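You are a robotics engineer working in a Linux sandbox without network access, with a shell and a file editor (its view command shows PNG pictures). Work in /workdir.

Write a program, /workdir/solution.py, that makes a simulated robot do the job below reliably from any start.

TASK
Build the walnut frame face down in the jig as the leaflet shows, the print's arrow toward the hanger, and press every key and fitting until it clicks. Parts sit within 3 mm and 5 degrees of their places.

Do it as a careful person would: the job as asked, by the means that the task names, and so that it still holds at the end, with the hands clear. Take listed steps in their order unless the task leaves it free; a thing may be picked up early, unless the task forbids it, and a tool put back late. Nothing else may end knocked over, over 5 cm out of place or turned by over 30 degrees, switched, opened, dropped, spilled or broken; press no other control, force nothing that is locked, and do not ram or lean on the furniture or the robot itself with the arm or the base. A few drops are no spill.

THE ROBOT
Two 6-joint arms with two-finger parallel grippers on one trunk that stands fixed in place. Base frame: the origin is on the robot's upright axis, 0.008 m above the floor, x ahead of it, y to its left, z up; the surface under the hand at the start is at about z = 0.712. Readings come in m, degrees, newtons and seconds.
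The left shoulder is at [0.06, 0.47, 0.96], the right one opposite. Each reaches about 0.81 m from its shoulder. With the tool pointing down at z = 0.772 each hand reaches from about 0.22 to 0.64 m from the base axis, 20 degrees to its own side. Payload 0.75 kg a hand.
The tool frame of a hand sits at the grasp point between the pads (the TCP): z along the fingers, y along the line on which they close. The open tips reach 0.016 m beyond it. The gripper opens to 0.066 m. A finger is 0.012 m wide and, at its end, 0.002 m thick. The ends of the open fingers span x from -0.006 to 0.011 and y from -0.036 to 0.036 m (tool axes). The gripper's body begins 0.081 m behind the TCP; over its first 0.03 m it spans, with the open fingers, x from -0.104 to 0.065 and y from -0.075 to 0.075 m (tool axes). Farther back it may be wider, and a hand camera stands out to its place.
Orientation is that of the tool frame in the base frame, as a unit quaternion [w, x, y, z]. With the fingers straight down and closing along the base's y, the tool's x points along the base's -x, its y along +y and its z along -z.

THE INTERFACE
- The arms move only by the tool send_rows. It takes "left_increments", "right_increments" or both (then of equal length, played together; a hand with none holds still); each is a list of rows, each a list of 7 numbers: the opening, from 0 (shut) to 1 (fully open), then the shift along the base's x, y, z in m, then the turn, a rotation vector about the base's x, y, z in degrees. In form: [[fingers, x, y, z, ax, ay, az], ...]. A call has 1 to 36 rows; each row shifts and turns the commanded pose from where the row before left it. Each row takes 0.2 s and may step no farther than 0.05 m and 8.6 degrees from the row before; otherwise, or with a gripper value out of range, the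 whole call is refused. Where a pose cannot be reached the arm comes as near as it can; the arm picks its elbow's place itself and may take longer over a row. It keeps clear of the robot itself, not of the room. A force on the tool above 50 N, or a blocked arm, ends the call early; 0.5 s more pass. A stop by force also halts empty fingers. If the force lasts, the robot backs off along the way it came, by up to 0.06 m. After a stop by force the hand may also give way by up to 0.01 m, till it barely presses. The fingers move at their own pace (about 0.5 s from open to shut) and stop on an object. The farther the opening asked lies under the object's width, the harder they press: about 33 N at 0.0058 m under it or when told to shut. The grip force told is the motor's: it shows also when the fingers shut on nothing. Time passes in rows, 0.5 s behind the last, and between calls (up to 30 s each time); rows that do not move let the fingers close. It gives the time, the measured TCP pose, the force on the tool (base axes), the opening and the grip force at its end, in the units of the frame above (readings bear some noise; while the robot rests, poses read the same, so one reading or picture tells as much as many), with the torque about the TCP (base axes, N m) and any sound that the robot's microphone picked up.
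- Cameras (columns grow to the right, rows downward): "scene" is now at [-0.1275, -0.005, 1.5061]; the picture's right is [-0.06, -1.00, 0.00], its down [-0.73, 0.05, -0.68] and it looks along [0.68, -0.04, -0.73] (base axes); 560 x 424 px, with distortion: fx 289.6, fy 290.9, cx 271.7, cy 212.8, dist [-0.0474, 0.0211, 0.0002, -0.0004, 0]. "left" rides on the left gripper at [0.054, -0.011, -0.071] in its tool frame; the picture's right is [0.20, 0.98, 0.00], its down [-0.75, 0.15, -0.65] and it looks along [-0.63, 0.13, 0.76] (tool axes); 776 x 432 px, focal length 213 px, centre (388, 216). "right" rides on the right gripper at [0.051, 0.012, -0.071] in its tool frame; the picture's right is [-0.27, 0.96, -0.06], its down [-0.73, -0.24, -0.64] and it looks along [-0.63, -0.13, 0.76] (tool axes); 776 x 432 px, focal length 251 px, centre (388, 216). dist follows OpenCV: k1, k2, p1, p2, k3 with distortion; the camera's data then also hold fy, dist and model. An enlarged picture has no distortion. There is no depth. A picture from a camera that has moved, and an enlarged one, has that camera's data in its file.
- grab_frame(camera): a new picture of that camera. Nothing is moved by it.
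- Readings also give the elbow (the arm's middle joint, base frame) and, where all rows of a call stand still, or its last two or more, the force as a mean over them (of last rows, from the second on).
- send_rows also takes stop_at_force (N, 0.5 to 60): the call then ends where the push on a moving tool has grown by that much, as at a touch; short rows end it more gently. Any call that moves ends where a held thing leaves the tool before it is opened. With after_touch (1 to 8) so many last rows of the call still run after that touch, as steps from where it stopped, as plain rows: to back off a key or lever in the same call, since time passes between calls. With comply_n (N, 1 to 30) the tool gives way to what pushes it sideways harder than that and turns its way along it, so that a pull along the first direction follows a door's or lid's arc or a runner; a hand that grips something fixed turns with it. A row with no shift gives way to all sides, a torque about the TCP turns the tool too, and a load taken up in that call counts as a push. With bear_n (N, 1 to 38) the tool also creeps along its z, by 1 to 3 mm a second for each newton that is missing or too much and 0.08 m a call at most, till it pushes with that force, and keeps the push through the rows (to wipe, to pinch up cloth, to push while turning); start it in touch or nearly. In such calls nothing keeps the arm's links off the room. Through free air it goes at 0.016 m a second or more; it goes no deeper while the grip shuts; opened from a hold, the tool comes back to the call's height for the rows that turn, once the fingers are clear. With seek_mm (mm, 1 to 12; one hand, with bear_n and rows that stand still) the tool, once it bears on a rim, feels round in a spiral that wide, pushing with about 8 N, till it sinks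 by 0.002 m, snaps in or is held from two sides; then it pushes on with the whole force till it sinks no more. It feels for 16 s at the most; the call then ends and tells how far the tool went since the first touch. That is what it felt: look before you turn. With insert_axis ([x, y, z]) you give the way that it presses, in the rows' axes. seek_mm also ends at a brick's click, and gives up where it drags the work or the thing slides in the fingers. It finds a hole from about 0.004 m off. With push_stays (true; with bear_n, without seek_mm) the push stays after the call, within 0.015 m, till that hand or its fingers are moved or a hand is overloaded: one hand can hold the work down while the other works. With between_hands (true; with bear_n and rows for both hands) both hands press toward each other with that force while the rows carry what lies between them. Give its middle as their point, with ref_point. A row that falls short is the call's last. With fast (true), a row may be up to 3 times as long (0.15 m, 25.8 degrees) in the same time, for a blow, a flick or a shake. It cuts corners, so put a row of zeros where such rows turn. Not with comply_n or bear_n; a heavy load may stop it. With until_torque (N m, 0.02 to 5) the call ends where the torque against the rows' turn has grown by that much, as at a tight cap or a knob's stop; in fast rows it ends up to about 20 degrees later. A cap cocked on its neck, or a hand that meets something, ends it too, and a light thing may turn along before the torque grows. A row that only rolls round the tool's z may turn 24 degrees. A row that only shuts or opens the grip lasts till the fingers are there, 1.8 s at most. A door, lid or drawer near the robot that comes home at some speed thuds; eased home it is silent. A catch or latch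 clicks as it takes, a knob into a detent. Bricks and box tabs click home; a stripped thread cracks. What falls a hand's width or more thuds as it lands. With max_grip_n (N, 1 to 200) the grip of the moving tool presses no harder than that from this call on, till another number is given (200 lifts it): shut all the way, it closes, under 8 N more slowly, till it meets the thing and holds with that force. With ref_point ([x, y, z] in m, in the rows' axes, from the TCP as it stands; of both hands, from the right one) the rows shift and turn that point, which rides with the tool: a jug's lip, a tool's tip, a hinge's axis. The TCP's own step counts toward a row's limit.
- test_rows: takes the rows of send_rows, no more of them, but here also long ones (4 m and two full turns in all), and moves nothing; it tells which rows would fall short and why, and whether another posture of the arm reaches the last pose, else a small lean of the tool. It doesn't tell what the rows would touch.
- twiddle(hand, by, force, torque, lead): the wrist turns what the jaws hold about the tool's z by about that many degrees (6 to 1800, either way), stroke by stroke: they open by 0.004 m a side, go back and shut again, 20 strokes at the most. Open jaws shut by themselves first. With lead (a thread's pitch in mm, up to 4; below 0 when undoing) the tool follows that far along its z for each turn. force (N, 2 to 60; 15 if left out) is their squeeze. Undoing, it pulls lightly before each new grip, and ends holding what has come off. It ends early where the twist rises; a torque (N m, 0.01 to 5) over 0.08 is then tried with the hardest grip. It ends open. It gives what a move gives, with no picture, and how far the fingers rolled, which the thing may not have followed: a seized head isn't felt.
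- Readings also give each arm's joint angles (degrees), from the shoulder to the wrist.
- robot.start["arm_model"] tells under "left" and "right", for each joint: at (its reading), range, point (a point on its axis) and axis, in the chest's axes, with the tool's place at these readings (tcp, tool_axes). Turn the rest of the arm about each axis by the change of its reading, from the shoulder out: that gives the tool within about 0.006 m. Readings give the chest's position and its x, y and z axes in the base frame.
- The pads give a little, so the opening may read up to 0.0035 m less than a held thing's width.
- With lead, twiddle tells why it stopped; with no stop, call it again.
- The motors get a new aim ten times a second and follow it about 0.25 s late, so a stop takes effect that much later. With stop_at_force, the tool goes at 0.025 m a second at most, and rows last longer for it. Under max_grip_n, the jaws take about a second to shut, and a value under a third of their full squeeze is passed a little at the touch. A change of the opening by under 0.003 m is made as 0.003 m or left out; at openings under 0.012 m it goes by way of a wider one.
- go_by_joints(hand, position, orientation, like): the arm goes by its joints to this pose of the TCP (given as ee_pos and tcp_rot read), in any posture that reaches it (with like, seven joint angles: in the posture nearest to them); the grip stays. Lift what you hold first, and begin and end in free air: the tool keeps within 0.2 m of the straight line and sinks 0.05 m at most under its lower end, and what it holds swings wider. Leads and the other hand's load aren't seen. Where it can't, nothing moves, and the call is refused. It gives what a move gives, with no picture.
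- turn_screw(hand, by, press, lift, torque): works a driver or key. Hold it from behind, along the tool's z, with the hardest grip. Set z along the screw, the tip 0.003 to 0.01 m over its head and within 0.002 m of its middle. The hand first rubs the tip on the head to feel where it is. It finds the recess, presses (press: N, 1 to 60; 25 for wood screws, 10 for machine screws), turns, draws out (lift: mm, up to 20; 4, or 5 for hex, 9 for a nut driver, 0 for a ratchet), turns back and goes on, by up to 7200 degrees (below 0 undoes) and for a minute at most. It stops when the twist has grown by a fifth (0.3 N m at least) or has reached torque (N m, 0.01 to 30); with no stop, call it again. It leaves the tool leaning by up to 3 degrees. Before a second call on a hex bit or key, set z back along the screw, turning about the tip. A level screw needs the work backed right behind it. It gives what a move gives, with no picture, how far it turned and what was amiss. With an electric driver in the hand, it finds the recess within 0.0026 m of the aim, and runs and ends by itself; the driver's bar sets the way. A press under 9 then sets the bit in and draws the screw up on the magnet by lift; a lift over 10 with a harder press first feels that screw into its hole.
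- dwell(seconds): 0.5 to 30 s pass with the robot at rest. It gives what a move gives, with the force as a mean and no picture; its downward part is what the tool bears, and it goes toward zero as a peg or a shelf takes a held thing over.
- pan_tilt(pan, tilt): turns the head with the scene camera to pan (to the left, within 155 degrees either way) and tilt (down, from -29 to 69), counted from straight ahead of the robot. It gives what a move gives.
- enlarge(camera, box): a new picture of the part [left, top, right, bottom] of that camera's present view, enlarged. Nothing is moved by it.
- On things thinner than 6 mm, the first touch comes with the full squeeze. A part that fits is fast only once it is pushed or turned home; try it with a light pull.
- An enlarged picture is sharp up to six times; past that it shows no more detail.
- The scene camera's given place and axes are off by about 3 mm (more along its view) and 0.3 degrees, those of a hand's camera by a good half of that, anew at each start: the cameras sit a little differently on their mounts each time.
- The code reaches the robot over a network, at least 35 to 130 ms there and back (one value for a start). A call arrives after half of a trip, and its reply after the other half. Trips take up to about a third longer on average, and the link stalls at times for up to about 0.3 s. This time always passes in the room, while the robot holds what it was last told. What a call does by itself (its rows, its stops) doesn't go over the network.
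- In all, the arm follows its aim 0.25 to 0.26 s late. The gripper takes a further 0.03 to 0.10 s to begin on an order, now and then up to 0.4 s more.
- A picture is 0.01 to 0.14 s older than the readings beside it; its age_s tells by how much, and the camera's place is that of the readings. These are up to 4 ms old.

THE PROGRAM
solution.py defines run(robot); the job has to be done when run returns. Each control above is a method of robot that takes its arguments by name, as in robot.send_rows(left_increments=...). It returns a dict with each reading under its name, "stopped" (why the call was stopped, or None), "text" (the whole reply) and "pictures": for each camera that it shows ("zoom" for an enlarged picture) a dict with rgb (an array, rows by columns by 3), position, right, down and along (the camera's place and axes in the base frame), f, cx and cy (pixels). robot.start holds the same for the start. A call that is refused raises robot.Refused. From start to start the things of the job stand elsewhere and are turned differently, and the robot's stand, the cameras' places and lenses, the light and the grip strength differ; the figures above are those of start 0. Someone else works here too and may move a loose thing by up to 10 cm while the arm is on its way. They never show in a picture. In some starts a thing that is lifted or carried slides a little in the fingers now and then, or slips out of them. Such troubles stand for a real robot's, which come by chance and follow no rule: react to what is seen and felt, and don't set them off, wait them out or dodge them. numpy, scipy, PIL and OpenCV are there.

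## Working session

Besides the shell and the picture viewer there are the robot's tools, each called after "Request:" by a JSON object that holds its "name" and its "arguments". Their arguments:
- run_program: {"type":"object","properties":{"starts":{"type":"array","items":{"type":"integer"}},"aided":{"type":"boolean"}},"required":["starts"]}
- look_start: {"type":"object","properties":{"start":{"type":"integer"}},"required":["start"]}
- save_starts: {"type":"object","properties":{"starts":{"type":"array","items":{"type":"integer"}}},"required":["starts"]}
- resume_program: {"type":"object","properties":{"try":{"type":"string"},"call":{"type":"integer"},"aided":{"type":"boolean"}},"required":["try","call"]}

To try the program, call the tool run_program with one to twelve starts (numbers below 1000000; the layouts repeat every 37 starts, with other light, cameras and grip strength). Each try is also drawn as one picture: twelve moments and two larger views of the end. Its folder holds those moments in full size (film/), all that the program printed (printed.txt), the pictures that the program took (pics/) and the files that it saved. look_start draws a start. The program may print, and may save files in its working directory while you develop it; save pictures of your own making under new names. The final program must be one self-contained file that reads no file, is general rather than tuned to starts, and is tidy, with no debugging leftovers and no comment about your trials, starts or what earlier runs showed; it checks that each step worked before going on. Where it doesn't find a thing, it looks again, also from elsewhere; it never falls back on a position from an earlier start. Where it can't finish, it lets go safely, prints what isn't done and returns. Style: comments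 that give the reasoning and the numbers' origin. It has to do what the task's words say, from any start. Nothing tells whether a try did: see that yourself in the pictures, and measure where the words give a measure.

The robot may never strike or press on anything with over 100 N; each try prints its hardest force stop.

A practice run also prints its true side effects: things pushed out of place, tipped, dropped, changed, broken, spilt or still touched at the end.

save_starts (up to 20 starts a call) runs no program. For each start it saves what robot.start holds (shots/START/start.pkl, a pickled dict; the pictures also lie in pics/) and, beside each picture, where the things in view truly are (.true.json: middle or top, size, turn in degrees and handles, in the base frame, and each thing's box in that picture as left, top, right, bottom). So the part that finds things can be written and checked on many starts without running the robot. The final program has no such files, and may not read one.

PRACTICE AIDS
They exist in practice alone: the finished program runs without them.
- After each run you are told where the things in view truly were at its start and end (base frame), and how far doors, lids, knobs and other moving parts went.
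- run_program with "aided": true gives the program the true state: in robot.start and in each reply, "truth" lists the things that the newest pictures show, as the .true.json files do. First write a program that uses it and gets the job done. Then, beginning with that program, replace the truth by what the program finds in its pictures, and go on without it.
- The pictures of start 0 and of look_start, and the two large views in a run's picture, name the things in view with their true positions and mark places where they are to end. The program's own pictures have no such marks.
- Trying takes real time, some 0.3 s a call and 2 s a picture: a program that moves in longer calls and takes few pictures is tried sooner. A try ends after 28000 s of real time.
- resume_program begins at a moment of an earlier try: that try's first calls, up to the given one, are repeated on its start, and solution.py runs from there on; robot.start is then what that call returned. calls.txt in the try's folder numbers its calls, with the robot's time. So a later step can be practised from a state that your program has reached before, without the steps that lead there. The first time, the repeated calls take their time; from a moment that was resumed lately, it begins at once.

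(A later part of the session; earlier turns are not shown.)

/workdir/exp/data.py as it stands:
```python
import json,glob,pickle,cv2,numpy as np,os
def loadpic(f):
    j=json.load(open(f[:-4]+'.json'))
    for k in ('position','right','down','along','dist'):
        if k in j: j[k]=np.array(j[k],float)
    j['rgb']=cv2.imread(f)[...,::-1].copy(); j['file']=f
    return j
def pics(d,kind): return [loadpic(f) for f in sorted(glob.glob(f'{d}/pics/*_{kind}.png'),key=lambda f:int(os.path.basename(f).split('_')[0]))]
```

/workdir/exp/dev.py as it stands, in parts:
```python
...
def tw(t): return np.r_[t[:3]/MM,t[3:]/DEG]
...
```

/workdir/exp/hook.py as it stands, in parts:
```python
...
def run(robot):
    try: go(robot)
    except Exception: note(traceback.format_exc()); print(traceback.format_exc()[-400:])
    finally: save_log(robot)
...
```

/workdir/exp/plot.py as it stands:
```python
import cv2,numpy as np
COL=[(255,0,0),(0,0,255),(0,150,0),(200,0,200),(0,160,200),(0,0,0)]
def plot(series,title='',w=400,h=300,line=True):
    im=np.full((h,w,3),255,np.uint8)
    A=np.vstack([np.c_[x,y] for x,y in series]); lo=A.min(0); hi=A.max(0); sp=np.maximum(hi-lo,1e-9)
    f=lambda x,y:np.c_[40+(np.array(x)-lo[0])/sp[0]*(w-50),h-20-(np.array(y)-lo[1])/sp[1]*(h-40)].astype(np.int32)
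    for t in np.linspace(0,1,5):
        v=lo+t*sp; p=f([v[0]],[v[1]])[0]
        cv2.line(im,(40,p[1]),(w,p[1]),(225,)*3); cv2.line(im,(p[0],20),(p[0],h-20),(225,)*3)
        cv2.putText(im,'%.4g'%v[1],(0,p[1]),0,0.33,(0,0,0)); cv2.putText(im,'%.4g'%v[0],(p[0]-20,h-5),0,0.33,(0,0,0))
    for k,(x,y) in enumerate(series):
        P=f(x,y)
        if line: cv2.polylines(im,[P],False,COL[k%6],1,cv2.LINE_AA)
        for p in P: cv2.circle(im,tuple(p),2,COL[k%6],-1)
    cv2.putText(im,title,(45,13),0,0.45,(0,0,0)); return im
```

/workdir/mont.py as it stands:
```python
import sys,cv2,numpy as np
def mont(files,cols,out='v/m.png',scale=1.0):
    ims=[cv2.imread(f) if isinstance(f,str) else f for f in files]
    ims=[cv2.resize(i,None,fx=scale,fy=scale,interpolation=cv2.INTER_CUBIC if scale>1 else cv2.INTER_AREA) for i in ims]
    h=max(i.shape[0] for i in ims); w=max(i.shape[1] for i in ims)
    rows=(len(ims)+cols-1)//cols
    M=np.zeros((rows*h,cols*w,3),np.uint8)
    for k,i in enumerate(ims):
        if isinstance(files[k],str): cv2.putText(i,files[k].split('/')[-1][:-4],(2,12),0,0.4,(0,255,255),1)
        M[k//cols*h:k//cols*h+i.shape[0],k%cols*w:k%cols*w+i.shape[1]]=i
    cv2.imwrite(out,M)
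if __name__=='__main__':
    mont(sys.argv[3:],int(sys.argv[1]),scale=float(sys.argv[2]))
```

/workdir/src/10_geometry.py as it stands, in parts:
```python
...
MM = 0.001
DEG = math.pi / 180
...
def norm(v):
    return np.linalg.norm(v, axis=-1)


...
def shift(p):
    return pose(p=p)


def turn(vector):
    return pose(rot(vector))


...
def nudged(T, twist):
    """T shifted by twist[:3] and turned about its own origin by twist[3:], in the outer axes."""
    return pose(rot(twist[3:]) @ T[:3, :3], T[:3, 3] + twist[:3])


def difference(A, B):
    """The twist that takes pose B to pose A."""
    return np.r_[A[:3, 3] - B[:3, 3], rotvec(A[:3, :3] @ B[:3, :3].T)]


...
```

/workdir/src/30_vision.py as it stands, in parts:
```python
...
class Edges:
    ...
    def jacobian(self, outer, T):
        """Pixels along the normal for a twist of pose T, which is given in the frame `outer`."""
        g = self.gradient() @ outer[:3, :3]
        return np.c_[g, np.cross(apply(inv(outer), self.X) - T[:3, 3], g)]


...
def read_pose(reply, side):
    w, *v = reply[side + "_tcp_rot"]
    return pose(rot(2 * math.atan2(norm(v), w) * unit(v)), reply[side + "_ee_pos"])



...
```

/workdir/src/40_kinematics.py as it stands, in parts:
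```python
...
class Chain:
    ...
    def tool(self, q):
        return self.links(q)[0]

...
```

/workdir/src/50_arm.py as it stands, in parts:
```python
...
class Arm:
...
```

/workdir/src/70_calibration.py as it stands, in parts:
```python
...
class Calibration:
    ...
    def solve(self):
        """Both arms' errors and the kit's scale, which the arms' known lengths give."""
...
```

```bash
cd /workdir && sed -i 's/print(traceback.format_exc()\[-400:\])/print(traceback.format_exc().splitlines()[-1])/; s/except Exception: note(traceback.format_exc());/except Exception: note(*[l.strip()[:110] for l in traceback.format_exc().splitlines() if l.startswith("  File") or not l.startswith(" ")][-5:]);/' exp/hook.py; cat > o.sh <<'EOF'
#!/bin/bash
sed -E 's/ +/ /g; s/\[ /[/g; s/ \]/]/g; s/([0-9])\. /\1 /g; s/([0-9])\.\]/\1]/g; s/File "solution.py", //g' /workdir/runs/$1/out.txt
EOF
chmod +x o.sh; ./o.sh 012_start3; ./o.sh 012_start7;  python3 mont.py 3 0.6 $(ls runs/012_start3/s0*.jpg | head -12)
```

```text
[49 79s] state saved 49
[49 82s] take long left (0, -10, 0, 6.5) [433 363 736]
[51 86s] look l [0.1 0 -0.6 -0 0 0] jig 0.00/0 | long 0.97/224 [-0.3 -0.1 -0]
[56 88s] lower 4 [-0.2 0.2 0.8 0 0.1 -0.1] [2.2 -0.4 1.2]
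[57 89s] width 29.4 of 29.9 32.7
[62 97s] lower 4 [-0.2 0.6 -1.2 -0 0 -0.1] [-3.8 6.2 2.4]
[63 101s] take long right (180, -27, 0, 6.5) [290 49 736]
[67 110s] look r [-0.3 0.5 0.7 0 0.1 0] jig 0.87/87 | long 0.96/214 [-0.7 0.3 0.1]
[71 112s] lower 3 [-0.1 0.7 1.5 0.1 -0.1 0.3] [-1.7 -4.2 2.8]
[72 113s] width 29.4 of 29.9 32.6
[75 125s] look r [0.5 -0.3 -0.7 -0 0.1 0.1] jig 0.91/157 | long* 0.63/124 [0 0.1 -1.5 1.2 -2.7 -0.7]
[76 126s] lower 1 [1 1.7 4.7 1.7 -2 0.3] [5.7 4.4 -2.6]
[79 128s] lower 3 [1.1 -0.5 1.3 0.3 -1.7 0.1] [1.1 1.2 -2.1]
[83 132s] lower 4 [-2.9 -0.9 -7.2 -0.4 0.7 0.2] [3.7 -0.4 11.6]
[84 132s] look r [0 0.3 0.3 0 0.1 -0.1] jig 0.79/114 | long* 0.65/125 [-0 -0.1 0.2 -0.6 0.7 -0.1]
[85 133s] held at [2.89 1.31 0 0 0 -0.5]
[87 135s] look r [-0.5 -0.7 0.2 0.1 -0.2 -0.1] jig 0.90/283 | long 0.34/191 [-0.7 0.4 -0.7]
[87 135s] FRAME [2.2 1.67 -1.18]
[87 135s] state saved 87
[87 138s] take long left (180, -19, 0, 6.5) [514 273 736]
[90 146s] look l [0 0 -0.4 0 -0 -0] jig 0.00/0 | long 0.99/189 [-0.2 -0 0]
[96 149s] lower 5 [-0.1 -0.4 -0.3 0.1 -0.1 0] [4.3 -2.2 -0.9]
[97 150s] width 29.4 of 29.9 33.0
[99 154s] look l [-0 0.2 0.1 -0.2 -0.1 0.1] jig 0.98/98 | long* 0.85/199 [-0.1 0.1 -0.3 -0 0.2 -0] | long 0.35/107 [-0.9 0.1 -0.2]
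[101 156s] lower 2 [-0.9 1.4 -1.9 0.1 0.2 -0.3] [-1.2 2.9 0.6]
[104 158s] lower 3 [0.4 -1.2 0.6 -0.3 -0.6 0.1] [-4.1 4.7 -1.5]
[108 162s] lower 4 [-2 0.8 -5 0.3 0.4 -0.1] [0.8 3 9.1]
[109 162s] look l [-0.5 0.2 -0.1 0 -0.1 0] jig 0.96/107 | long* 0.76/206 [-0.1 -0 -0.1 -0.1 2.7 0.2] | long 0.52/48 [-0.4 0.1 -0]
[110 164s] held at [1.6 -0.41 0 0 0 -0.13]
[112 165s] look l [0.3 -0.6 -0.6 0.1 0.1 -0.1] jig 0.97/157 | long 0.37/119 [-0.7 -1.8 -0.1] | long 0.72/170 [0.5 0.4 -0.5]
[112 165s] FRAME [0.14 0.06 -1.59] [2.13 0.02 -0.62]
[112 165s] state saved 112
[112 167s] take short left (180, -19, 0, 6.5) [420 206 736]
[114 171s] look l [-0.3 0.2 0.2 -0.1 0.1 0.1] jig 0.99/82 | short 0.97/196 [-0.5 0.1 0.1]
[119 174s] lower 4 [-0.3 -0.1 0.2 0 0.2 0.1] [-4 2.6 0]
[120 175s] width 29.4 of 29.9 32.9
[123 181s] lower 2 [-0.5 -0.5 -0.6 0 0 0.2] [-6.5 7.3 3]
[124 185s] take short right (0, -10, 0, 6.5) [445 -24 753]
[127 194s] look r [-0.2 -0.4 0.1 0.2 -0.2 -0] jig 0.93/188 | short 0.53/156 [-0.1 -0.1 0]
[127 194s] Traceback (most recent call last):
 line 1533, in run
 try: go(robot)
 ~~^^^^^^^
 line 1560, in go
 arm=w.lay_moulding(part,S[i]); note('held at',tw(difference(part.T,S[i]))); w.frame[i]=part
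 line 1471, in lay_moulding
 arm, place = self.fetch(part, rolled if part.kind == "long" else rolled[:1])
 ~~~~~~~~~~^^^^^^^^^^^^^^^^^^^^^^^^^^^^^^^^^^^^^^^^^^^^^^^^^^^^^
 line 1458, in fetch
 self.take(part, taking)
 ~~~~~~~~~^^^^^^^^^^^^^^
 line 1549, in take
 note('take',part.kind,how.arm.side,how.grasp.label,(part.middle*1e3).round()); _take(self,part,how); note(' width %.1f of %.1f'%(how.arm.width/MM,how.grasp.width/MM),how.arm.reading('finger_force'))
 ~~~~~^^^^^^^^^^^^^^^
 line 1412, in take
 raise Trouble(f"the {part.kind} is not where it was seen")
<run_path>.Trouble: the short is not where it was seen

[49 80s] state saved 49
[49 83s] take long left (0, -10, 0, 6.5) [463 377 736]
[51 88s] look l [-0 -0 1 -0.3 0 -0] jig 0.00/0 | long 0.98/184 [0.2 0.1 -0]
[55 90s] lower 3 [0.7 -0.5 0.1 0.1 0.1 0.1] [-3.9 0.3 2.2]
[56 91s] width 30.0 of 30.1 22.1
[59 96s] lower 2 [-1 0.3 -0.4 -0.3 0.1 0.1] [-2.3 3.3 1.3]
[60 99s] take long right (180, -34, -25, 6.5) [291 200 736]
[64 108s] look r [0 -0.4 0.7 0.1 -0.1 0.1] jig 1.00/32 | long 0.95/217 [-0.1 -0.3 0.1]
[70 111s] lower 5 [-2.2 1.2 -35.3 -0.4 0.2 0.3] [-2.2 -7.5 2.7]
[70 111s] Traceback (most recent call last):
 line 1533, in run
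 try: go(robot)
 ~~^^^^^^^
 line 1560, in go
 arm=w.lay_moulding(part,S[i]); note('held at',tw(difference(part.T,S[i]))); w.frame[i]=part
 line 1471, in lay_moulding
 arm, place = self.fetch(part, rolled if part.kind == "long" else rolled[:1])
 ~~~~~~~~~~^^^^^^^^^^^^^^^^^^^^^^^^^^^^^^^^^^^^^^^^^^^^^^^^^^^^^
 line 1458, in fetch
 self.take(part, taking)
 ~~~~~~~~~^^^^^^^^^^^^^^
 line 1549, in take
 note('take',part.kind,how.arm.side,how.grasp.label,(part.middle*1e3).round()); _take(self,part,how); note(' width %.1f of %.1f'%(how.arm.width/MM,how.grasp.width/MM),how.arm.reading('finger_force'))
 ~~~~~^^^^^^^^^^^^^^^
 line 1420, in take
 raise Trouble(f"the fingers did not get around the {part.kind}")
<run_path>.Trouble: the fingers did not get around the long
```

View /workdir/v/m.png

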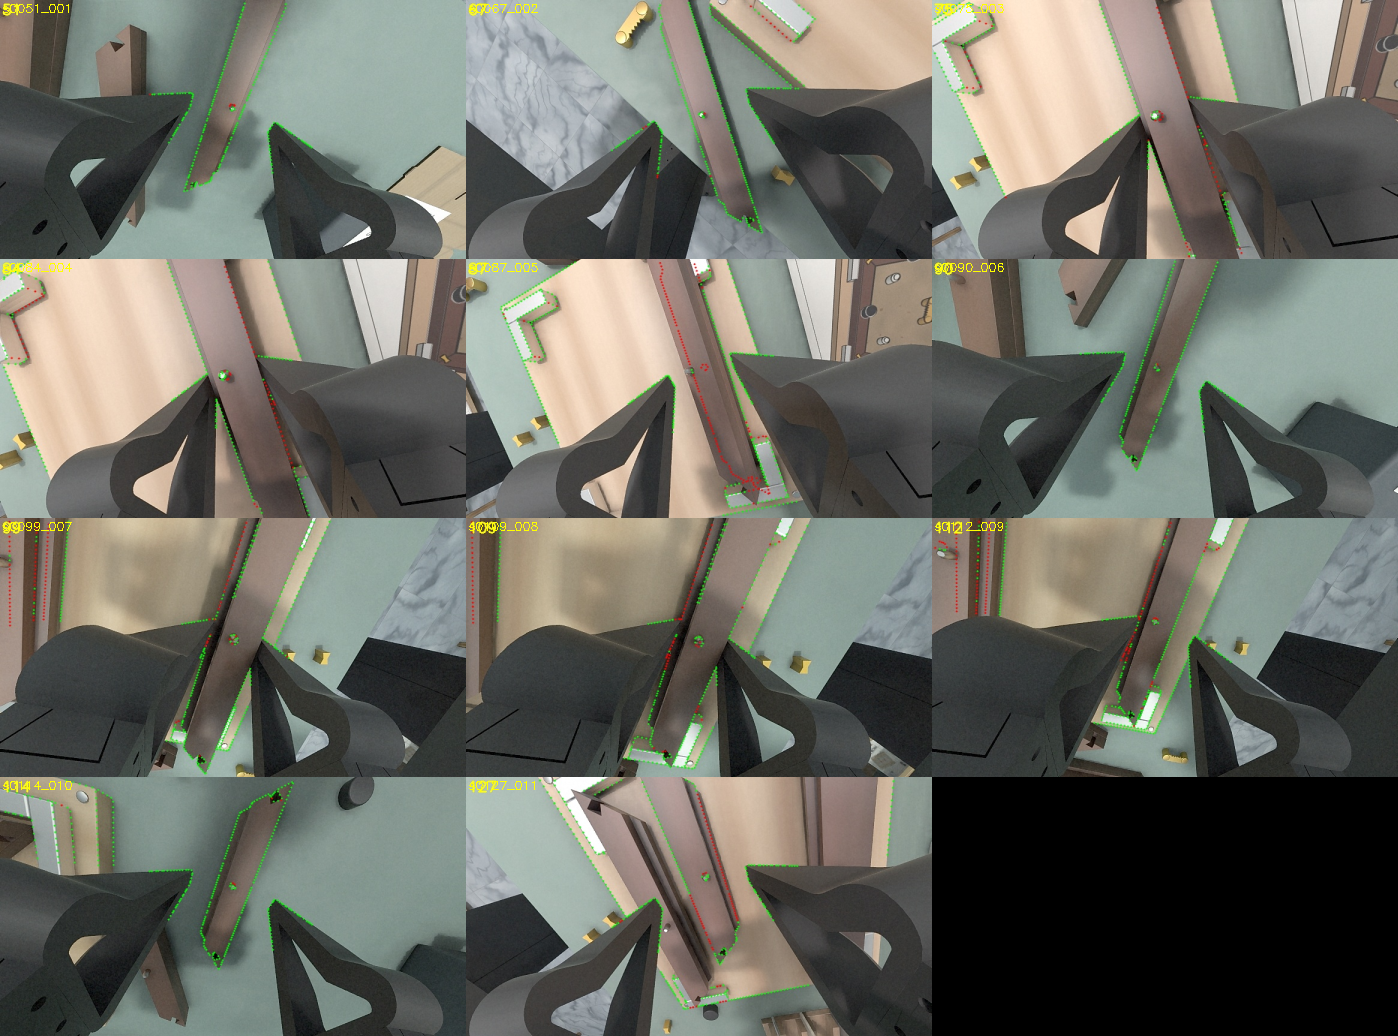

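```bash
cd /workdir && cat > exp/fol.py <<'EOF'
import pickle,numpy as np,sys
d='/workdir/runs/'+sys.argv[1]; a,b=map(int,sys.argv[2:4]); f2=lambda v,p=2:' '.join('%5.*f'%(p,x) for x in v)
for f in pickle.load(open(d+'/fol.pkl','rb')):
    if a<=f['n']<=b: print(f['n'],f['side'][0],'%3.0f'%np.degrees(f['q'][2]),'|',f2(np.degrees(f['goal']-f['prev'])),'|',f2(np.degrees(f['q']-f['goal'])),'|',f2(f['err'][:3],1))
EOF
python3 exp/fol.py 012_start3 50 108; python3 -c "
import pickle
L=pickle.load(open('runs/012_start7/log.pkl','rb')); print(L[69]['r']['text'][:500])
L=pickle.load(open('runs/012_start3/log.pkl','rb')); print(L[75]['r']['text'][:300])"; grep -n "except Exception" exp/hook.py
```

```text
50 l  99 |  0.01  1.25  0.16  0.05 -1.41 -0.09 | -0.18  0.80 -0.71  0.08  0.98  0.05 |  -0.6   1.1  -2.6
52 l 100 |  0.25  0.85  0.84 -0.07 -2.79 -0.12 | -0.03 -0.19 -0.20  0.08 -0.05 -0.41 |   2.1  -0.6   1.9
53 l 100 |  0.02  1.76  0.01  0.03 -1.55  0.09 |  0.08  0.37 -0.20 -0.10  0.36 -0.13 |  -1.2   0.0  -1.8
54 l 100 | -0.07  0.46  0.13  0.14 -1.12  0.08 |  0.07  0.11 -0.06  0.16 -0.15 -0.20 |   0.3  -1.0  -0.7
55 l 100 | -0.08  0.31  0.00 -0.10 -0.20  0.12 | -0.01 -0.08  0.03  0.05 -0.30  0.04 |   1.1  -0.3   0.3
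56 l 100 |  0.03  0.05  0.03 -0.07  0.20 -0.01 |  0.02  0.12 -0.05  0.01 -0.10  0.09 |   0.2  -0.2  -0.8
58 l  91 |  0.03  3.91  0.09  0.85 -3.89 -1.23 |  0.10 -0.17  0.44  0.77 -0.53 -0.50 |  -2.2  -1.0  -0.0
59 l  91 | -0.10  1.06 -0.51 -0.58 -0.28  0.22 | -0.11  0.11  0.27 -0.04 -0.15 -0.28 |  -0.0   2.1  -2.0
60 l  90 |  0.12  0.67 -0.35  0.21 -0.53  0.04 |  0.03  0.04  0.01  0.09 -0.06  0.08 |  -0.3  -0.3  -0.3
61 l  90 | -0.02  0.36 -0.08 -0.05 -0.24 -0.14 |  0.08 -0.20  0.01 -0.21 -0.02  0.21 |   0.2  -0.6   1.6
62 l  90 | -0.06  0.19  0.00  0.14 -0.02 -0.14 |  0.02 -0.09 -0.12 -0.02  0.16  0.18 |   0.2  -0.6   1.2
64 l 123 | -0.00  0.24  1.75  0.00 -1.99 -0.01 |  0.34 -0.22 -0.37 -0.17 -0.15  0.19 |   2.0   0.3   2.8
66 r  90 | -0.00  1.20  0.03 -0.59 -1.20  0.65 | -0.14 -0.23  0.83 -1.22 -1.69  1.12 |   1.9   0.1   0.5
68 r  89 |  0.24  1.94 -0.78 -0.29  0.03  0.56 |  0.01  0.11 -0.11 -0.67  0.23  0.67 |   0.8  -0.6  -0.7
69 r  88 | -0.01  1.55 -0.20 -0.62 -1.41  0.68 | -0.02  0.06 -0.37  1.30  0.37 -1.12 |  -0.6   1.2   0.6
70 r  89 |  0.01  0.74  0.21 -1.81 -0.99  1.65 | -0.00 -0.08  0.21 -1.11 -0.33  0.82 |   0.9  -0.2   0.4
71 r  89 |  0.06  0.47 -0.21  0.28 -0.08  0.01 | -0.06  0.16 -0.07  0.25  0.09  0.03 |   0.1  -0.6  -1.4
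74 r  51 | -0.00  2.91  0.25  0.93 -2.85 -1.66 |  0.15  1.12 -1.42 -0.44  0.78  0.03 |  -0.2   1.2  -5.0
76 r  53 | -0.49  0.00  1.21  2.20 -1.63 -0.36 |  0.03 -0.05  0.93 -0.03 -0.85  0.14 |  -1.2  -1.4  -4.4
77 r  53 | -0.14  0.00  0.03  0.83 -0.69 -1.26 | -0.02  0.08 -0.17 -0.20  0.51  0.33 |  -0.9  -0.8  -0.4
78 r  54 | -0.06  0.00  0.11  0.50 -0.42 -0.57 |  0.02 -0.09  0.90  0.36 -0.47 -0.77 |  -2.6  -0.8  -3.6
79 r  53 | -0.11  0.00 -0.55  0.16  0.15  0.23 |  0.05  0.02  0.11  0.16  0.02  0.36 |  -1.1   0.5  -0.7
80 r  55 |  0.08  0.12  2.00  0.83 -3.30 -2.18 | -0.13 -0.21 -0.47 -0.30  0.39  0.26 |   2.6  -0.4   4.4
81 r  55 |  0.15  0.63  0.17  0.20 -0.38 -0.18 | -0.07 -0.72  0.22  0.21 -0.32 -0.13 |   2.7   0.8   7.1
82 r  55 |  0.06  0.61  0.07 -0.01  0.02 -0.12 | -0.10 -0.57 -0.12  0.14  0.06  0.04 |   2.7   0.8   7.1
83 r  55 |  0.09  0.58  0.11 -0.10 -0.04 -0.07 | -0.06 -0.67  0.07  0.08 -0.21  0.02 |   2.8   0.9   7.1
86 r  55 |  0.00 -1.21 -0.14 -0.51  1.17  0.83 |  0.05  1.37 -0.52 -0.63  0.68  0.66 |  -3.1  -2.3 -13.2
88 r 124 |  0.00  0.25  1.73 -0.00 -1.98  0.00 |  0.06 -1.00  1.89 -0.48 -1.80 -0.04 |  -3.1   0.1  -5.7
89 l  53 |  0.00  0.94  0.15  0.01 -1.08 -0.15 | -0.23  0.54 -0.18 -0.04  0.17  0.16 |  -0.4   2.4  -3.9
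91 l  53 |  0.26  0.79  0.17  0.08 -1.47 -0.37 |  0.01  0.11  0.16  0.23 -0.25 -0.08 |  -0.6  -0.7  -1.8
92 l  53 |  0.00  1.29 -0.29 -0.10 -1.00 -0.12 |  0.03  0.05 -0.18 -0.21  0.07 -0.09 |   0.6   0.3   0.2
93 l  53 | -0.02  0.64  0.01  0.22 -0.59  0.02 | -0.12  0.14 -0.08  0.42  0.27 -0.15 |  -0.9  -0.1  -0.4
94 l  53 |  0.10  0.26 -0.10 -0.36 -0.43  0.08 | -0.02 -0.06 -0.05 -0.20 -0.15 -0.01 |   1.2   0.5   0.5
95 l  52 |  0.05  0.02  0.12  0.14  0.07  0.06 |  0.03  0.11 -0.27  0.03 -0.00 -0.02 |   0.9  -0.7   0.0
96 l  53 | -0.03  0.00  0.07 -0.02  0.18  0.03 | -0.08 -0.08  0.11  0.07 -0.06 -0.15 |   0.1   0.4   0.3
98 l  52 |  0.01  1.74  0.28  0.36 -1.95 -0.65 | -0.08  0.07 -0.12  0.19  0.22 -0.26 |   0.0   0.3  -0.0
100 l  52 |  0.27  0.45 -0.12 -0.48 -0.22  0.47 | -0.01  0.19 -0.11 -0.11  0.22  0.03 |  -0.3   0.8  -1.6
101 l  52 |  0.02  0.18 -0.05  0.10 -0.35 -0.05 |  0.07 -0.10 -0.13 -0.14 -0.18  0.34 |   0.7  -1.3   1.8
102 l  53 |  0.06  0.23  0.45  0.12 -0.17 -0.29 |  0.13 -0.19  0.28  0.10 -0.25  0.08 |  -1.3  -0.9   0.7
103 l  52 | -0.14  0.06  0.03 -0.01 -0.07 -0.21 |  0.03  0.32 -0.21 -0.08  0.26  0.07 |  -0.7   0.6  -2.5
104 l  52 | -0.07  0.00 -0.44  0.07  0.39  0.04 | -0.14 -0.02  0.13  0.33  0.21 -0.33 |  -0.3   1.2  -0.4
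105 l  52 |  0.17  0.81  0.53 -0.04 -1.98 -0.21 | -0.07 -0.34 -0.38 -0.02  0.37 -0.43 |   1.6  -1.3   5.5
106 l  53 |  0.06  0.72  0.20  0.09 -0.47  0.34 | -0.05 -0.56  0.19 -0.02 -0.32 -0.19 |   1.9  -1.2   5.2
107 l  53 |  0.06  0.45  0.08  0.04  0.03  0.13 | -0.05 -0.46 -0.05 -0.21  0.04  0.13 |   1.9  -0.7   5.0
108 l  53 |  0.07  0.47  0.01  0.14 -0.01 -0.06 | -0.07 -0.46 -0.01 -0.14 -0.00  0.06 |   1.9  -0.7   4.9
time_s: 165.9
left_ee_pos: [0.2482, 0.5793, 1.0176]
left_tcp_rot: [0.003, -0.291, 0.957, -0.003]
left_force: [-0.6, -0.1, 2.2]
left_ft_torque: [-0.11, 0.15, -0.03]
left_grip_width: 0.0408
left_finger_force: 0.1
left_joint angles: [-30.5, -26.6, 0.0, 123.8, 0.4, 82.6, 3.2]
left_elbow: [-0.0101, 0.4289, 1.2549]
right_ee_pos: [0.2796, 0.1645, 0.7648]
right_tcp_rot: [-0.117, 0.797, 0.535, 0.255]
right_force: [-2.2, -7.5, 2.7]
right_ft_torque: [-0.21, -0.01, -0.04]
right_grip_width: 0.042
right_finge
time_s: 182.8
left_ee_pos: [0.2546, 0.5819, 1.0201]
left_tcp_rot: [0.004, -0.267, 0.964, 0.012]
left_force: [0.8, 0.2, 2.5]
left_ft_torque: [-0.1, 0.1, 0.01]
left_grip_width: 0.0405
left_finger_force: 0.2
left_joint angles: [-28.8, -25.6, 0.0, 122.6, -1.2, 82.3, 2.4]
left_elbow: [-0.0061, 0.4329, 1.
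46:    except Exception: note(*[l.strip()[:110] for l in traceback.format_exc().splitlines() if l.startswith("  File") or not l.startswith(" ")][-5:]); print(traceback.format_exc().splitlines()[-1])
```

```bash
cd /workdir && cat > exp/f18.py <<'EOF'
from dev import *
for d,h in (('012_start3','left'),):
    st=pickle.load(open('runs/%s/start.pkl'%d,'rb')); L=pickle.load(open('runs/%s/log.pkl'%d,'rb')); F={f['n']:f for f in pickle.load(open('runs/%s/fol.pkl'%d,'rb'))}
    K=Chain(st,h); T=read_pose(st,h)
    for l in L:
        rows=l['kw'].get(h+'_increments')
        if not rows: continue
        T0=T
        for r in rows: T=nudged(T,np.r_[r[1:4],np.radians(r[4:])])
        f=F.get(l['n'])
        if f and l['n']>27:
            way=np.sign(f['goal']-f['prev']); print(l['n'],len(rows),tw(difference(K.tool(f['q']+way*Arm.PLAY-Arm.SAG),T)).round(1),tw(difference(T,T0))[:3].round())
L=pickle.load(open('runs/012_start7/log.pkl','rb')); print(L[69]['r']['text'][600:])
EOF
python3 exp/f18.py | sed -E 's/ +/ /g'
```

```text
28 14 [-0.2 -3.7 12.7 -0.3 -1.5 -0.3] [-123. 157. -34.]
30 27 [-0.6 -0.6 13.3 0.1 -2.3 -0.1] [-99. 487. 209.]
50 19 [-0.8 -1. 11.3 -1.1 -1. 0.3] [ 194. -221. -233.]
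52 2 [ 1.6 -0.4 13.4 -1.1 -1.5 -0.2] [ 1. -1. -10.]
53 3 [-3. -1.1 9.9 -0.9 -0.5 0.2] [ 1. -0. -25.]
54 2 [ 0.4 -1.2 10.8 -1. -1.1 0.1] [-1. 1. -6.]
55 2 [-0.8 -0.5 10.4 -1. -1.1 0.2] [ 2. 1. -2.]
56 2 [ 1.3 -1.2 10.5 -1.1 -1.3 -0.2] [-5. -1. -1.]
58 19 [-1.1 -2.1 10.7 -0. -1.4 0. ] [-147. -313. 17.]
59 2 [-0.7 -0.1 8.8 0.3 -1.2 0.3] [ 7. -1. -5.]
60 2 [-1.1 -1.1 9.2 0.2 -1.2 0.5] [-3. -3. -5.]
61 2 [ 0.6 -0.7 10.8 0.2 -1.6 -0.1] [ 2. 1. -3.]
62 2 [-1.3 -0.8 10.3 0.2 -1.4 0.1] [-1. 3. -2.]
64 31 [ 1.4 -1.9 14. -0.2 -2. -0.3] [-48. 536. 276.]
89 24 [-0.5 -1.1 9.1 -0.9 -0.9 0.3] [ 275. -310. -235.]
91 2 [-0.3 -0.8 8.7 -0.9 -1. 0.5] [ -0. -4. -10.]
92 3 [ 0.1 -1.3 9.5 -0.8 -1.2 -0.1] [ 5. 2. -21.]
93 2 [-2.3 0.2 7.7 -0.8 -0.4 0.7] [-2. -0. -7.]
94 2 [ 0.9 0.1 9.6 -0.8 -1.2 0.6] [ 2. -1. -2.]
95 2 [ 1.4 -0.7 9.5 -0.9 -1.2 0.6] [-6. -0. -2.]
96 3 [ 1.4 0.8 9.7 -0.7 -1.2 0.4] [ 5. 2. 10.]
98 20 [-0.2 -0.6 9.1 0.9 -1. 0.1] [-130. -320. 36.]
100 2 [ 0.7 0.9 7.5 1.2 -0.9 0.2] [ 0. -3. -1.]
101 2 [ 0.3 -1.5 9.9 0.9 -1.3 0.2] [ 0. -1. -2.]
102 2 [-0. -1.2 10. 0.8 -1.2 0.2] [-5. 3. -8.]
103 2 [-0.8 1.4 5.2 1.6 -1. 0. ] [5. 1. 1.]
104 2 [-0.3 0.7 7.6 1.1 -0.6 0.5] [ 2. -4. 15.]
105 3 [ 1.9 -0.4 13. 0.9 -1.4 -0.4] [ -5. 2. -26.]
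106 2 [ 2.7 -1.6 16.5 0.4 -1.5 -0. ] [-2. 0. -6.]
107 2 [ 2.8 -1.8 19.6 0.3 -1.3 0.4] [-1. 2. -4.]
108 2 [ 4.8 -1.6 21.2 0.2 -2. -0. ] [-1. -1. -1.]
111 6 [ 1.3 2.8 4.8 1.6 -0.7 0.6] [ 6. -2. 77.]
113 19 [ 0.4 -4.6 11.6 -1.5 -1. 0. ] [ 32. 250. -51.]
115 2 [ 1.6 -2.1 12.5 -1.4 -1.1 0.2] [ 0. 2. -11.]
116 3 [ 0.3 -1.2 11.3 -1.5 -0.7 0.5] [ 3. -2. -22.]
117 2 [ 0.3 -1.4 11.4 -1.1 -0.8 -0. ] [ 1. -0. -5.]
118 2 [-0.1 -0.6 11.3 -1.1 -0.7 0.2] [-0. -0. -3.]
119 3 [ 1. 0.1 11.2 -1.3 -0.9 0.2] [ 4. -3. 9.]
121 24 [-0.8 -0. 9.9 1. -1. 0.5] [ 9. -217. 25.]
122 2 [ 0.9 0.9 10. 1. -1. 0.3] [ 1. -4. -9.]
123 2 [-0.4 1.9 9. 1.1 -0.6 0.5] [-1. 1. -5.]
125 32 [ 0.8 -0.9 12.7 -0.2 -1.9 -0.1] [-199. 605. 258.]
0.1909, 1.052]
right hand out of reach, approached as far as the arm can: row 1 (row 1: the arm would meet the robot's body; short by 0.031 m and 0.0 degrees)
right joints allow a turn about the tool's z of: [0.0, 0.0]
chest position: [-0.0, -0.0, 0.9598]
chest axes: [[1.0, 0.0, 0.0], [0.0, 1.0, 0.0], [0.0, 0.0, 1.0]]
head pan, tilt: [0.0, 52.0]
```

```bash
cd /workdir && cat > exp/f18.py <<'EOF'
from dev import *
def gather(dirs):
  R=[]
  for d in dirs:
   st=pickle.load(open('runs/%s/start.pkl'%d,'rb')); L=pickle.load(open('runs/%s/log.pkl'%d,'rb')); F={f['n']:f for f in pickle.load(open('runs/%s/fol.pkl'%d,'rb'))}
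   for h in('left','right'):
    K=Chain(st,h); T=read_pose(st,h); S=[]
    for l in L:
        rows=l['kw'].get(h+'_increments')
        if not rows: continue
        if 'out of reach' in l['r']['text']: break
        for r in rows: T=nudged(T,np.r_[r[1:4],np.radians(r[4:])])
        f=F.get(l['n'])
        if f and l['r'][h+'_force'][2]<4:
            T1,J=K.jacobian(f['q']); S.append(dict(n=l['n'],rows=len(rows),q=f['q'],c=K.solve(T,f['q']),mv=f['q']-f['prev'],r=norm((T1[:3,3]-K.points[1])[:2]),T=T,K=K))
    R.append((d,h,S))
  return R
if __name__=='__main__':
  R=gather(['012_start3','012_start7','011_start0','011_start1']); ims=[]
  for d,h,S in R[:3]:
    E=np.degrees([s['c']-s['q'] for s in S]); M=np.degrees([s['mv'] for s in S]); r=np.array([s['r'] for s in S]); small=np.array([s['rows']<5 for s in S])
    for j in range(6): ims.append(plot([(np.clip(M[m,j],-2,2),E[m,j]) for m in(small,~small)],'%s %s j%d cmd-q vs move'%(d[-1],h,j),line=False,h=200))
  mont([cv2.resize(i,(300,200),interpolation=cv2.INTER_AREA) for i in ims],6)
EOF
python3 exp/f18.py; cat exp/plot.py | head -20
```

```text
import cv2,numpy as np
COL=[(255,0,0),(0,0,255),(0,150,0),(200,0,200),(0,160,200),(0,0,0)]
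def plot(series,title='',w=400,h=300,line=True):
    im=np.full((h,w,3),255,np.uint8)
    A=np.vstack([np.c_[x,y] for x,y in series]); lo=A.min(0); hi=A.max(0); sp=np.maximum(hi-lo,1e-9)
    f=lambda x,y:np.c_[40+(np.array(x)-lo[0])/sp[0]*(w-50),h-20-(np.array(y)-lo[1])/sp[1]*(h-40)].astype(np.int32)
    for t in np.linspace(0,1,5):
        v=lo+t*sp; p=f([v[0]],[v[1]])[0]
        cv2.line(im,(40,p[1]),(w,p[1]),(225,)*3); cv2.line(im,(p[0],20),(p[0],h-20),(225,)*3)
        cv2.putText(im,'%.4g'%v[1],(0,p[1]),0,0.33,(0,0,0)); cv2.putText(im,'%.4g'%v[0],(p[0]-20,h-5),0,0.33,(0,0,0))
    for k,(x,y) in enumerate(series):
        P=f(x,y)
        if line: cv2.polylines(im,[P],False,COL[k%6],1,cv2.LINE_AA)
        for p in P: cv2.circle(im,tuple(p),2,COL[k%6],-1)
    cv2.putText(im,title,(45,13),0,0.45,(0,0,0)); return im
```

View /workdir/v/m.png

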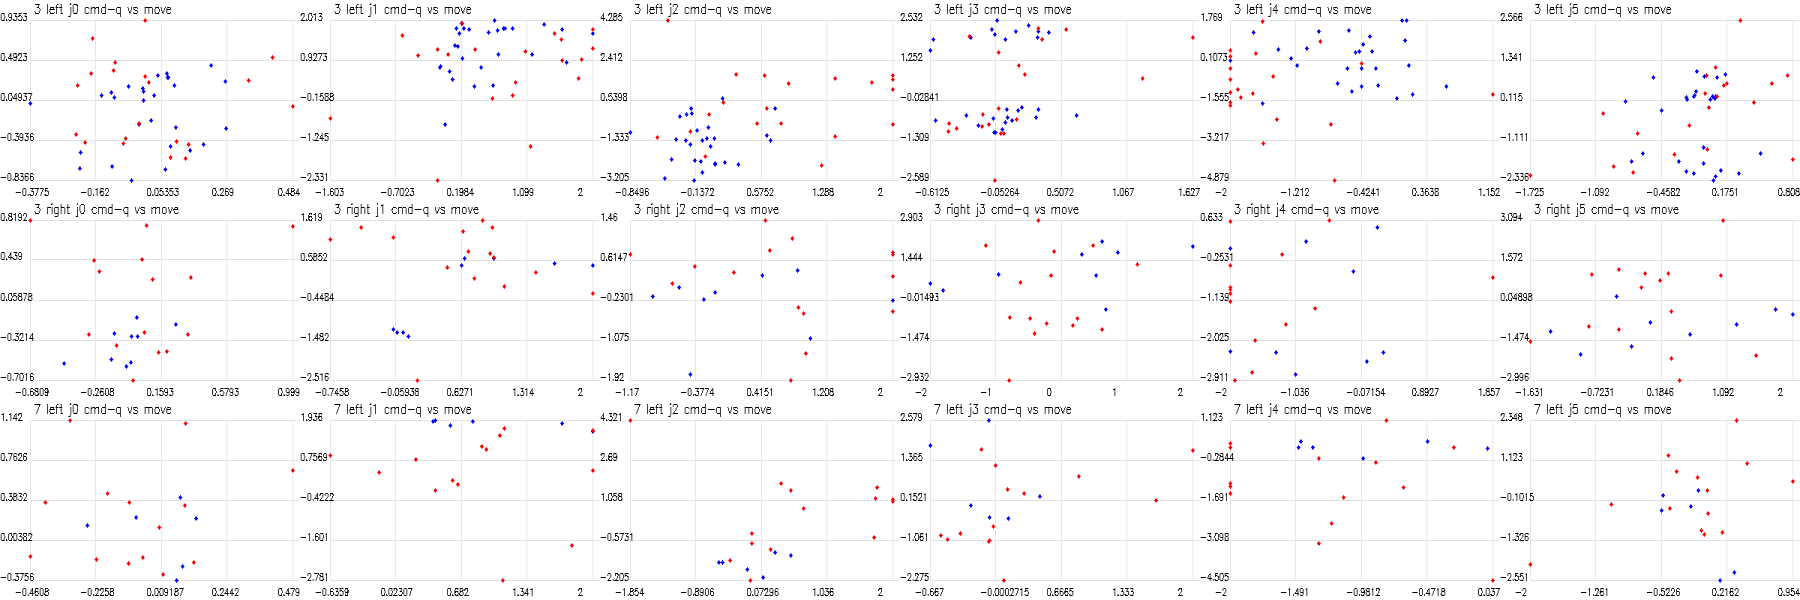

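```bash
cd /workdir && cat > exp/f19.py <<'EOF'
from f18 import *
R=gather(sys.argv[1:]); ims=[]
for d,h,S in R:
    if len(S)<18: continue
    K=S[0]['K']
    def res(x):
        o=[]
        for s in S:
            way=np.tanh(s['mv']/(0.02*DEG)); play=x[6:12].copy(); play[1]=0.9*s['r']/.5; sag=np.array([0,x[12]*s['r']/.5,x[13],0,x[14],0])
            o.append(tw(difference(K.tool(s['q']+(way*play-sag)*DEG),shift(x[:3]*MM)@s['T']@turn(x[3:6]*DEG)))*(s['mv'][1]>0.05*DEG))
        return np.array(o)
    x=least_squares(lambda x:(res(x)/[1,1,1,.3,.3,.3]).ravel(),np.zeros(15),loss='soft_l1').x; E=res(x); ok=E.any(1); E=E[ok]; small=np.array([s['rows']<5 for s in S])[ok]
    print(d,h,len(E),x[:6],'play',x[6:12],'sag',x[12:]); print('  rms small',E[small].std(0),'large',E[~small].std(0),'ac',(E[1:]*E[:-1]).mean(0)/E.var(0))
    ims.append(plot([(np.arange(len(E)),E[:,j]) for j in range(3)],d+h,w=700))
mont(ims,2)
EOF
python3 exp/f19.py 012_start3 012_start7
```

```text
012_start3 left 38 [ 0.13 -0.27 11.58  0.98 -1.05 -0.02] play [0.04 0.   0.3  0.05 0.31 0.01] sag [ 1.45  0.17 -0.15]
  rms small [1.85 1.27 1.47 0.18 0.29 0.25] large [1.33 1.68 1.73 0.26 0.27 0.17] ac [ 0.08  0.31  0.24 -0.02 -0.01  0.44]
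012_start3 right 18 [-1.62 -1.22 11.44 -0.71 -0.84 -0.04] play [  -0.02 -126.2     0.23   -0.09   -0.31   -0.09] sag [ 1.8  -0.06  0.21]
  rms small [1.83 0.41 6.58 0.53 0.57 0.08] large [1.79 1.53 7.85 0.36 0.54 0.23] ac [-0.02 -0.03  0.57  0.52  0.36 -0.06]
012_start7 left 18 [ 0.24  0.75 11.24  0.98 -0.65 -0.12] play [-0.   -8.78  0.04 -0.09 -0.06 -0.01] sag [ 1.39  0.28 -0.07]
  rms small [1.97 1.19 1.95 0.21 0.33 0.22] large [1.37 1.09 7.13 0.55 0.52 0.12] ac [-0.08 -0.05  0.17  0.09 -0.25 -0.29]
```

```bash
cd /workdir && sed -i 's/K=Chain(st,h); T=read_pose(st,h); S=\[\]/K=Chain(st,h); T=K.tool(K.solve(read_pose(st,h),np.radians(st[h+"_joint angles"])[JOINTS])-Arm.SAG); S=[]/' exp/f18.py && cat > exp/f19.py <<'EOF'
from f18 import *
R=gather(sys.argv[1:]); ims=[]
S=[s for d,h,S in R for s in S]
E=np.degrees([s['c']-s['q'] for s in S]); M=np.degrees([s['mv'] for s in S]); r=np.array([s['r'] for s in S]); small=np.array([s['rows']<5 for s in S])
for j in range(6): ims.append(plot([(np.clip(M[m,j],-1.2,1.2),np.clip(E[m,j],-4 if j==1 else -2,2)) for m in(small,~small)],'j%d cmd-q vs move'%j,line=False,h=260))
for j in (1,2): ims.append(plot([(r[m],np.clip(E[m,j],-4,2)) for m in(M[:,j]>0.1,M[:,j]<-0.1)],'j%d cmd-q vs r'%j,line=False,h=260))
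mont(ims,4)
EOF
python3 exp/f19.py 012_start3 012_start7 011_start0 011_start1
```

```text
(no output)
```

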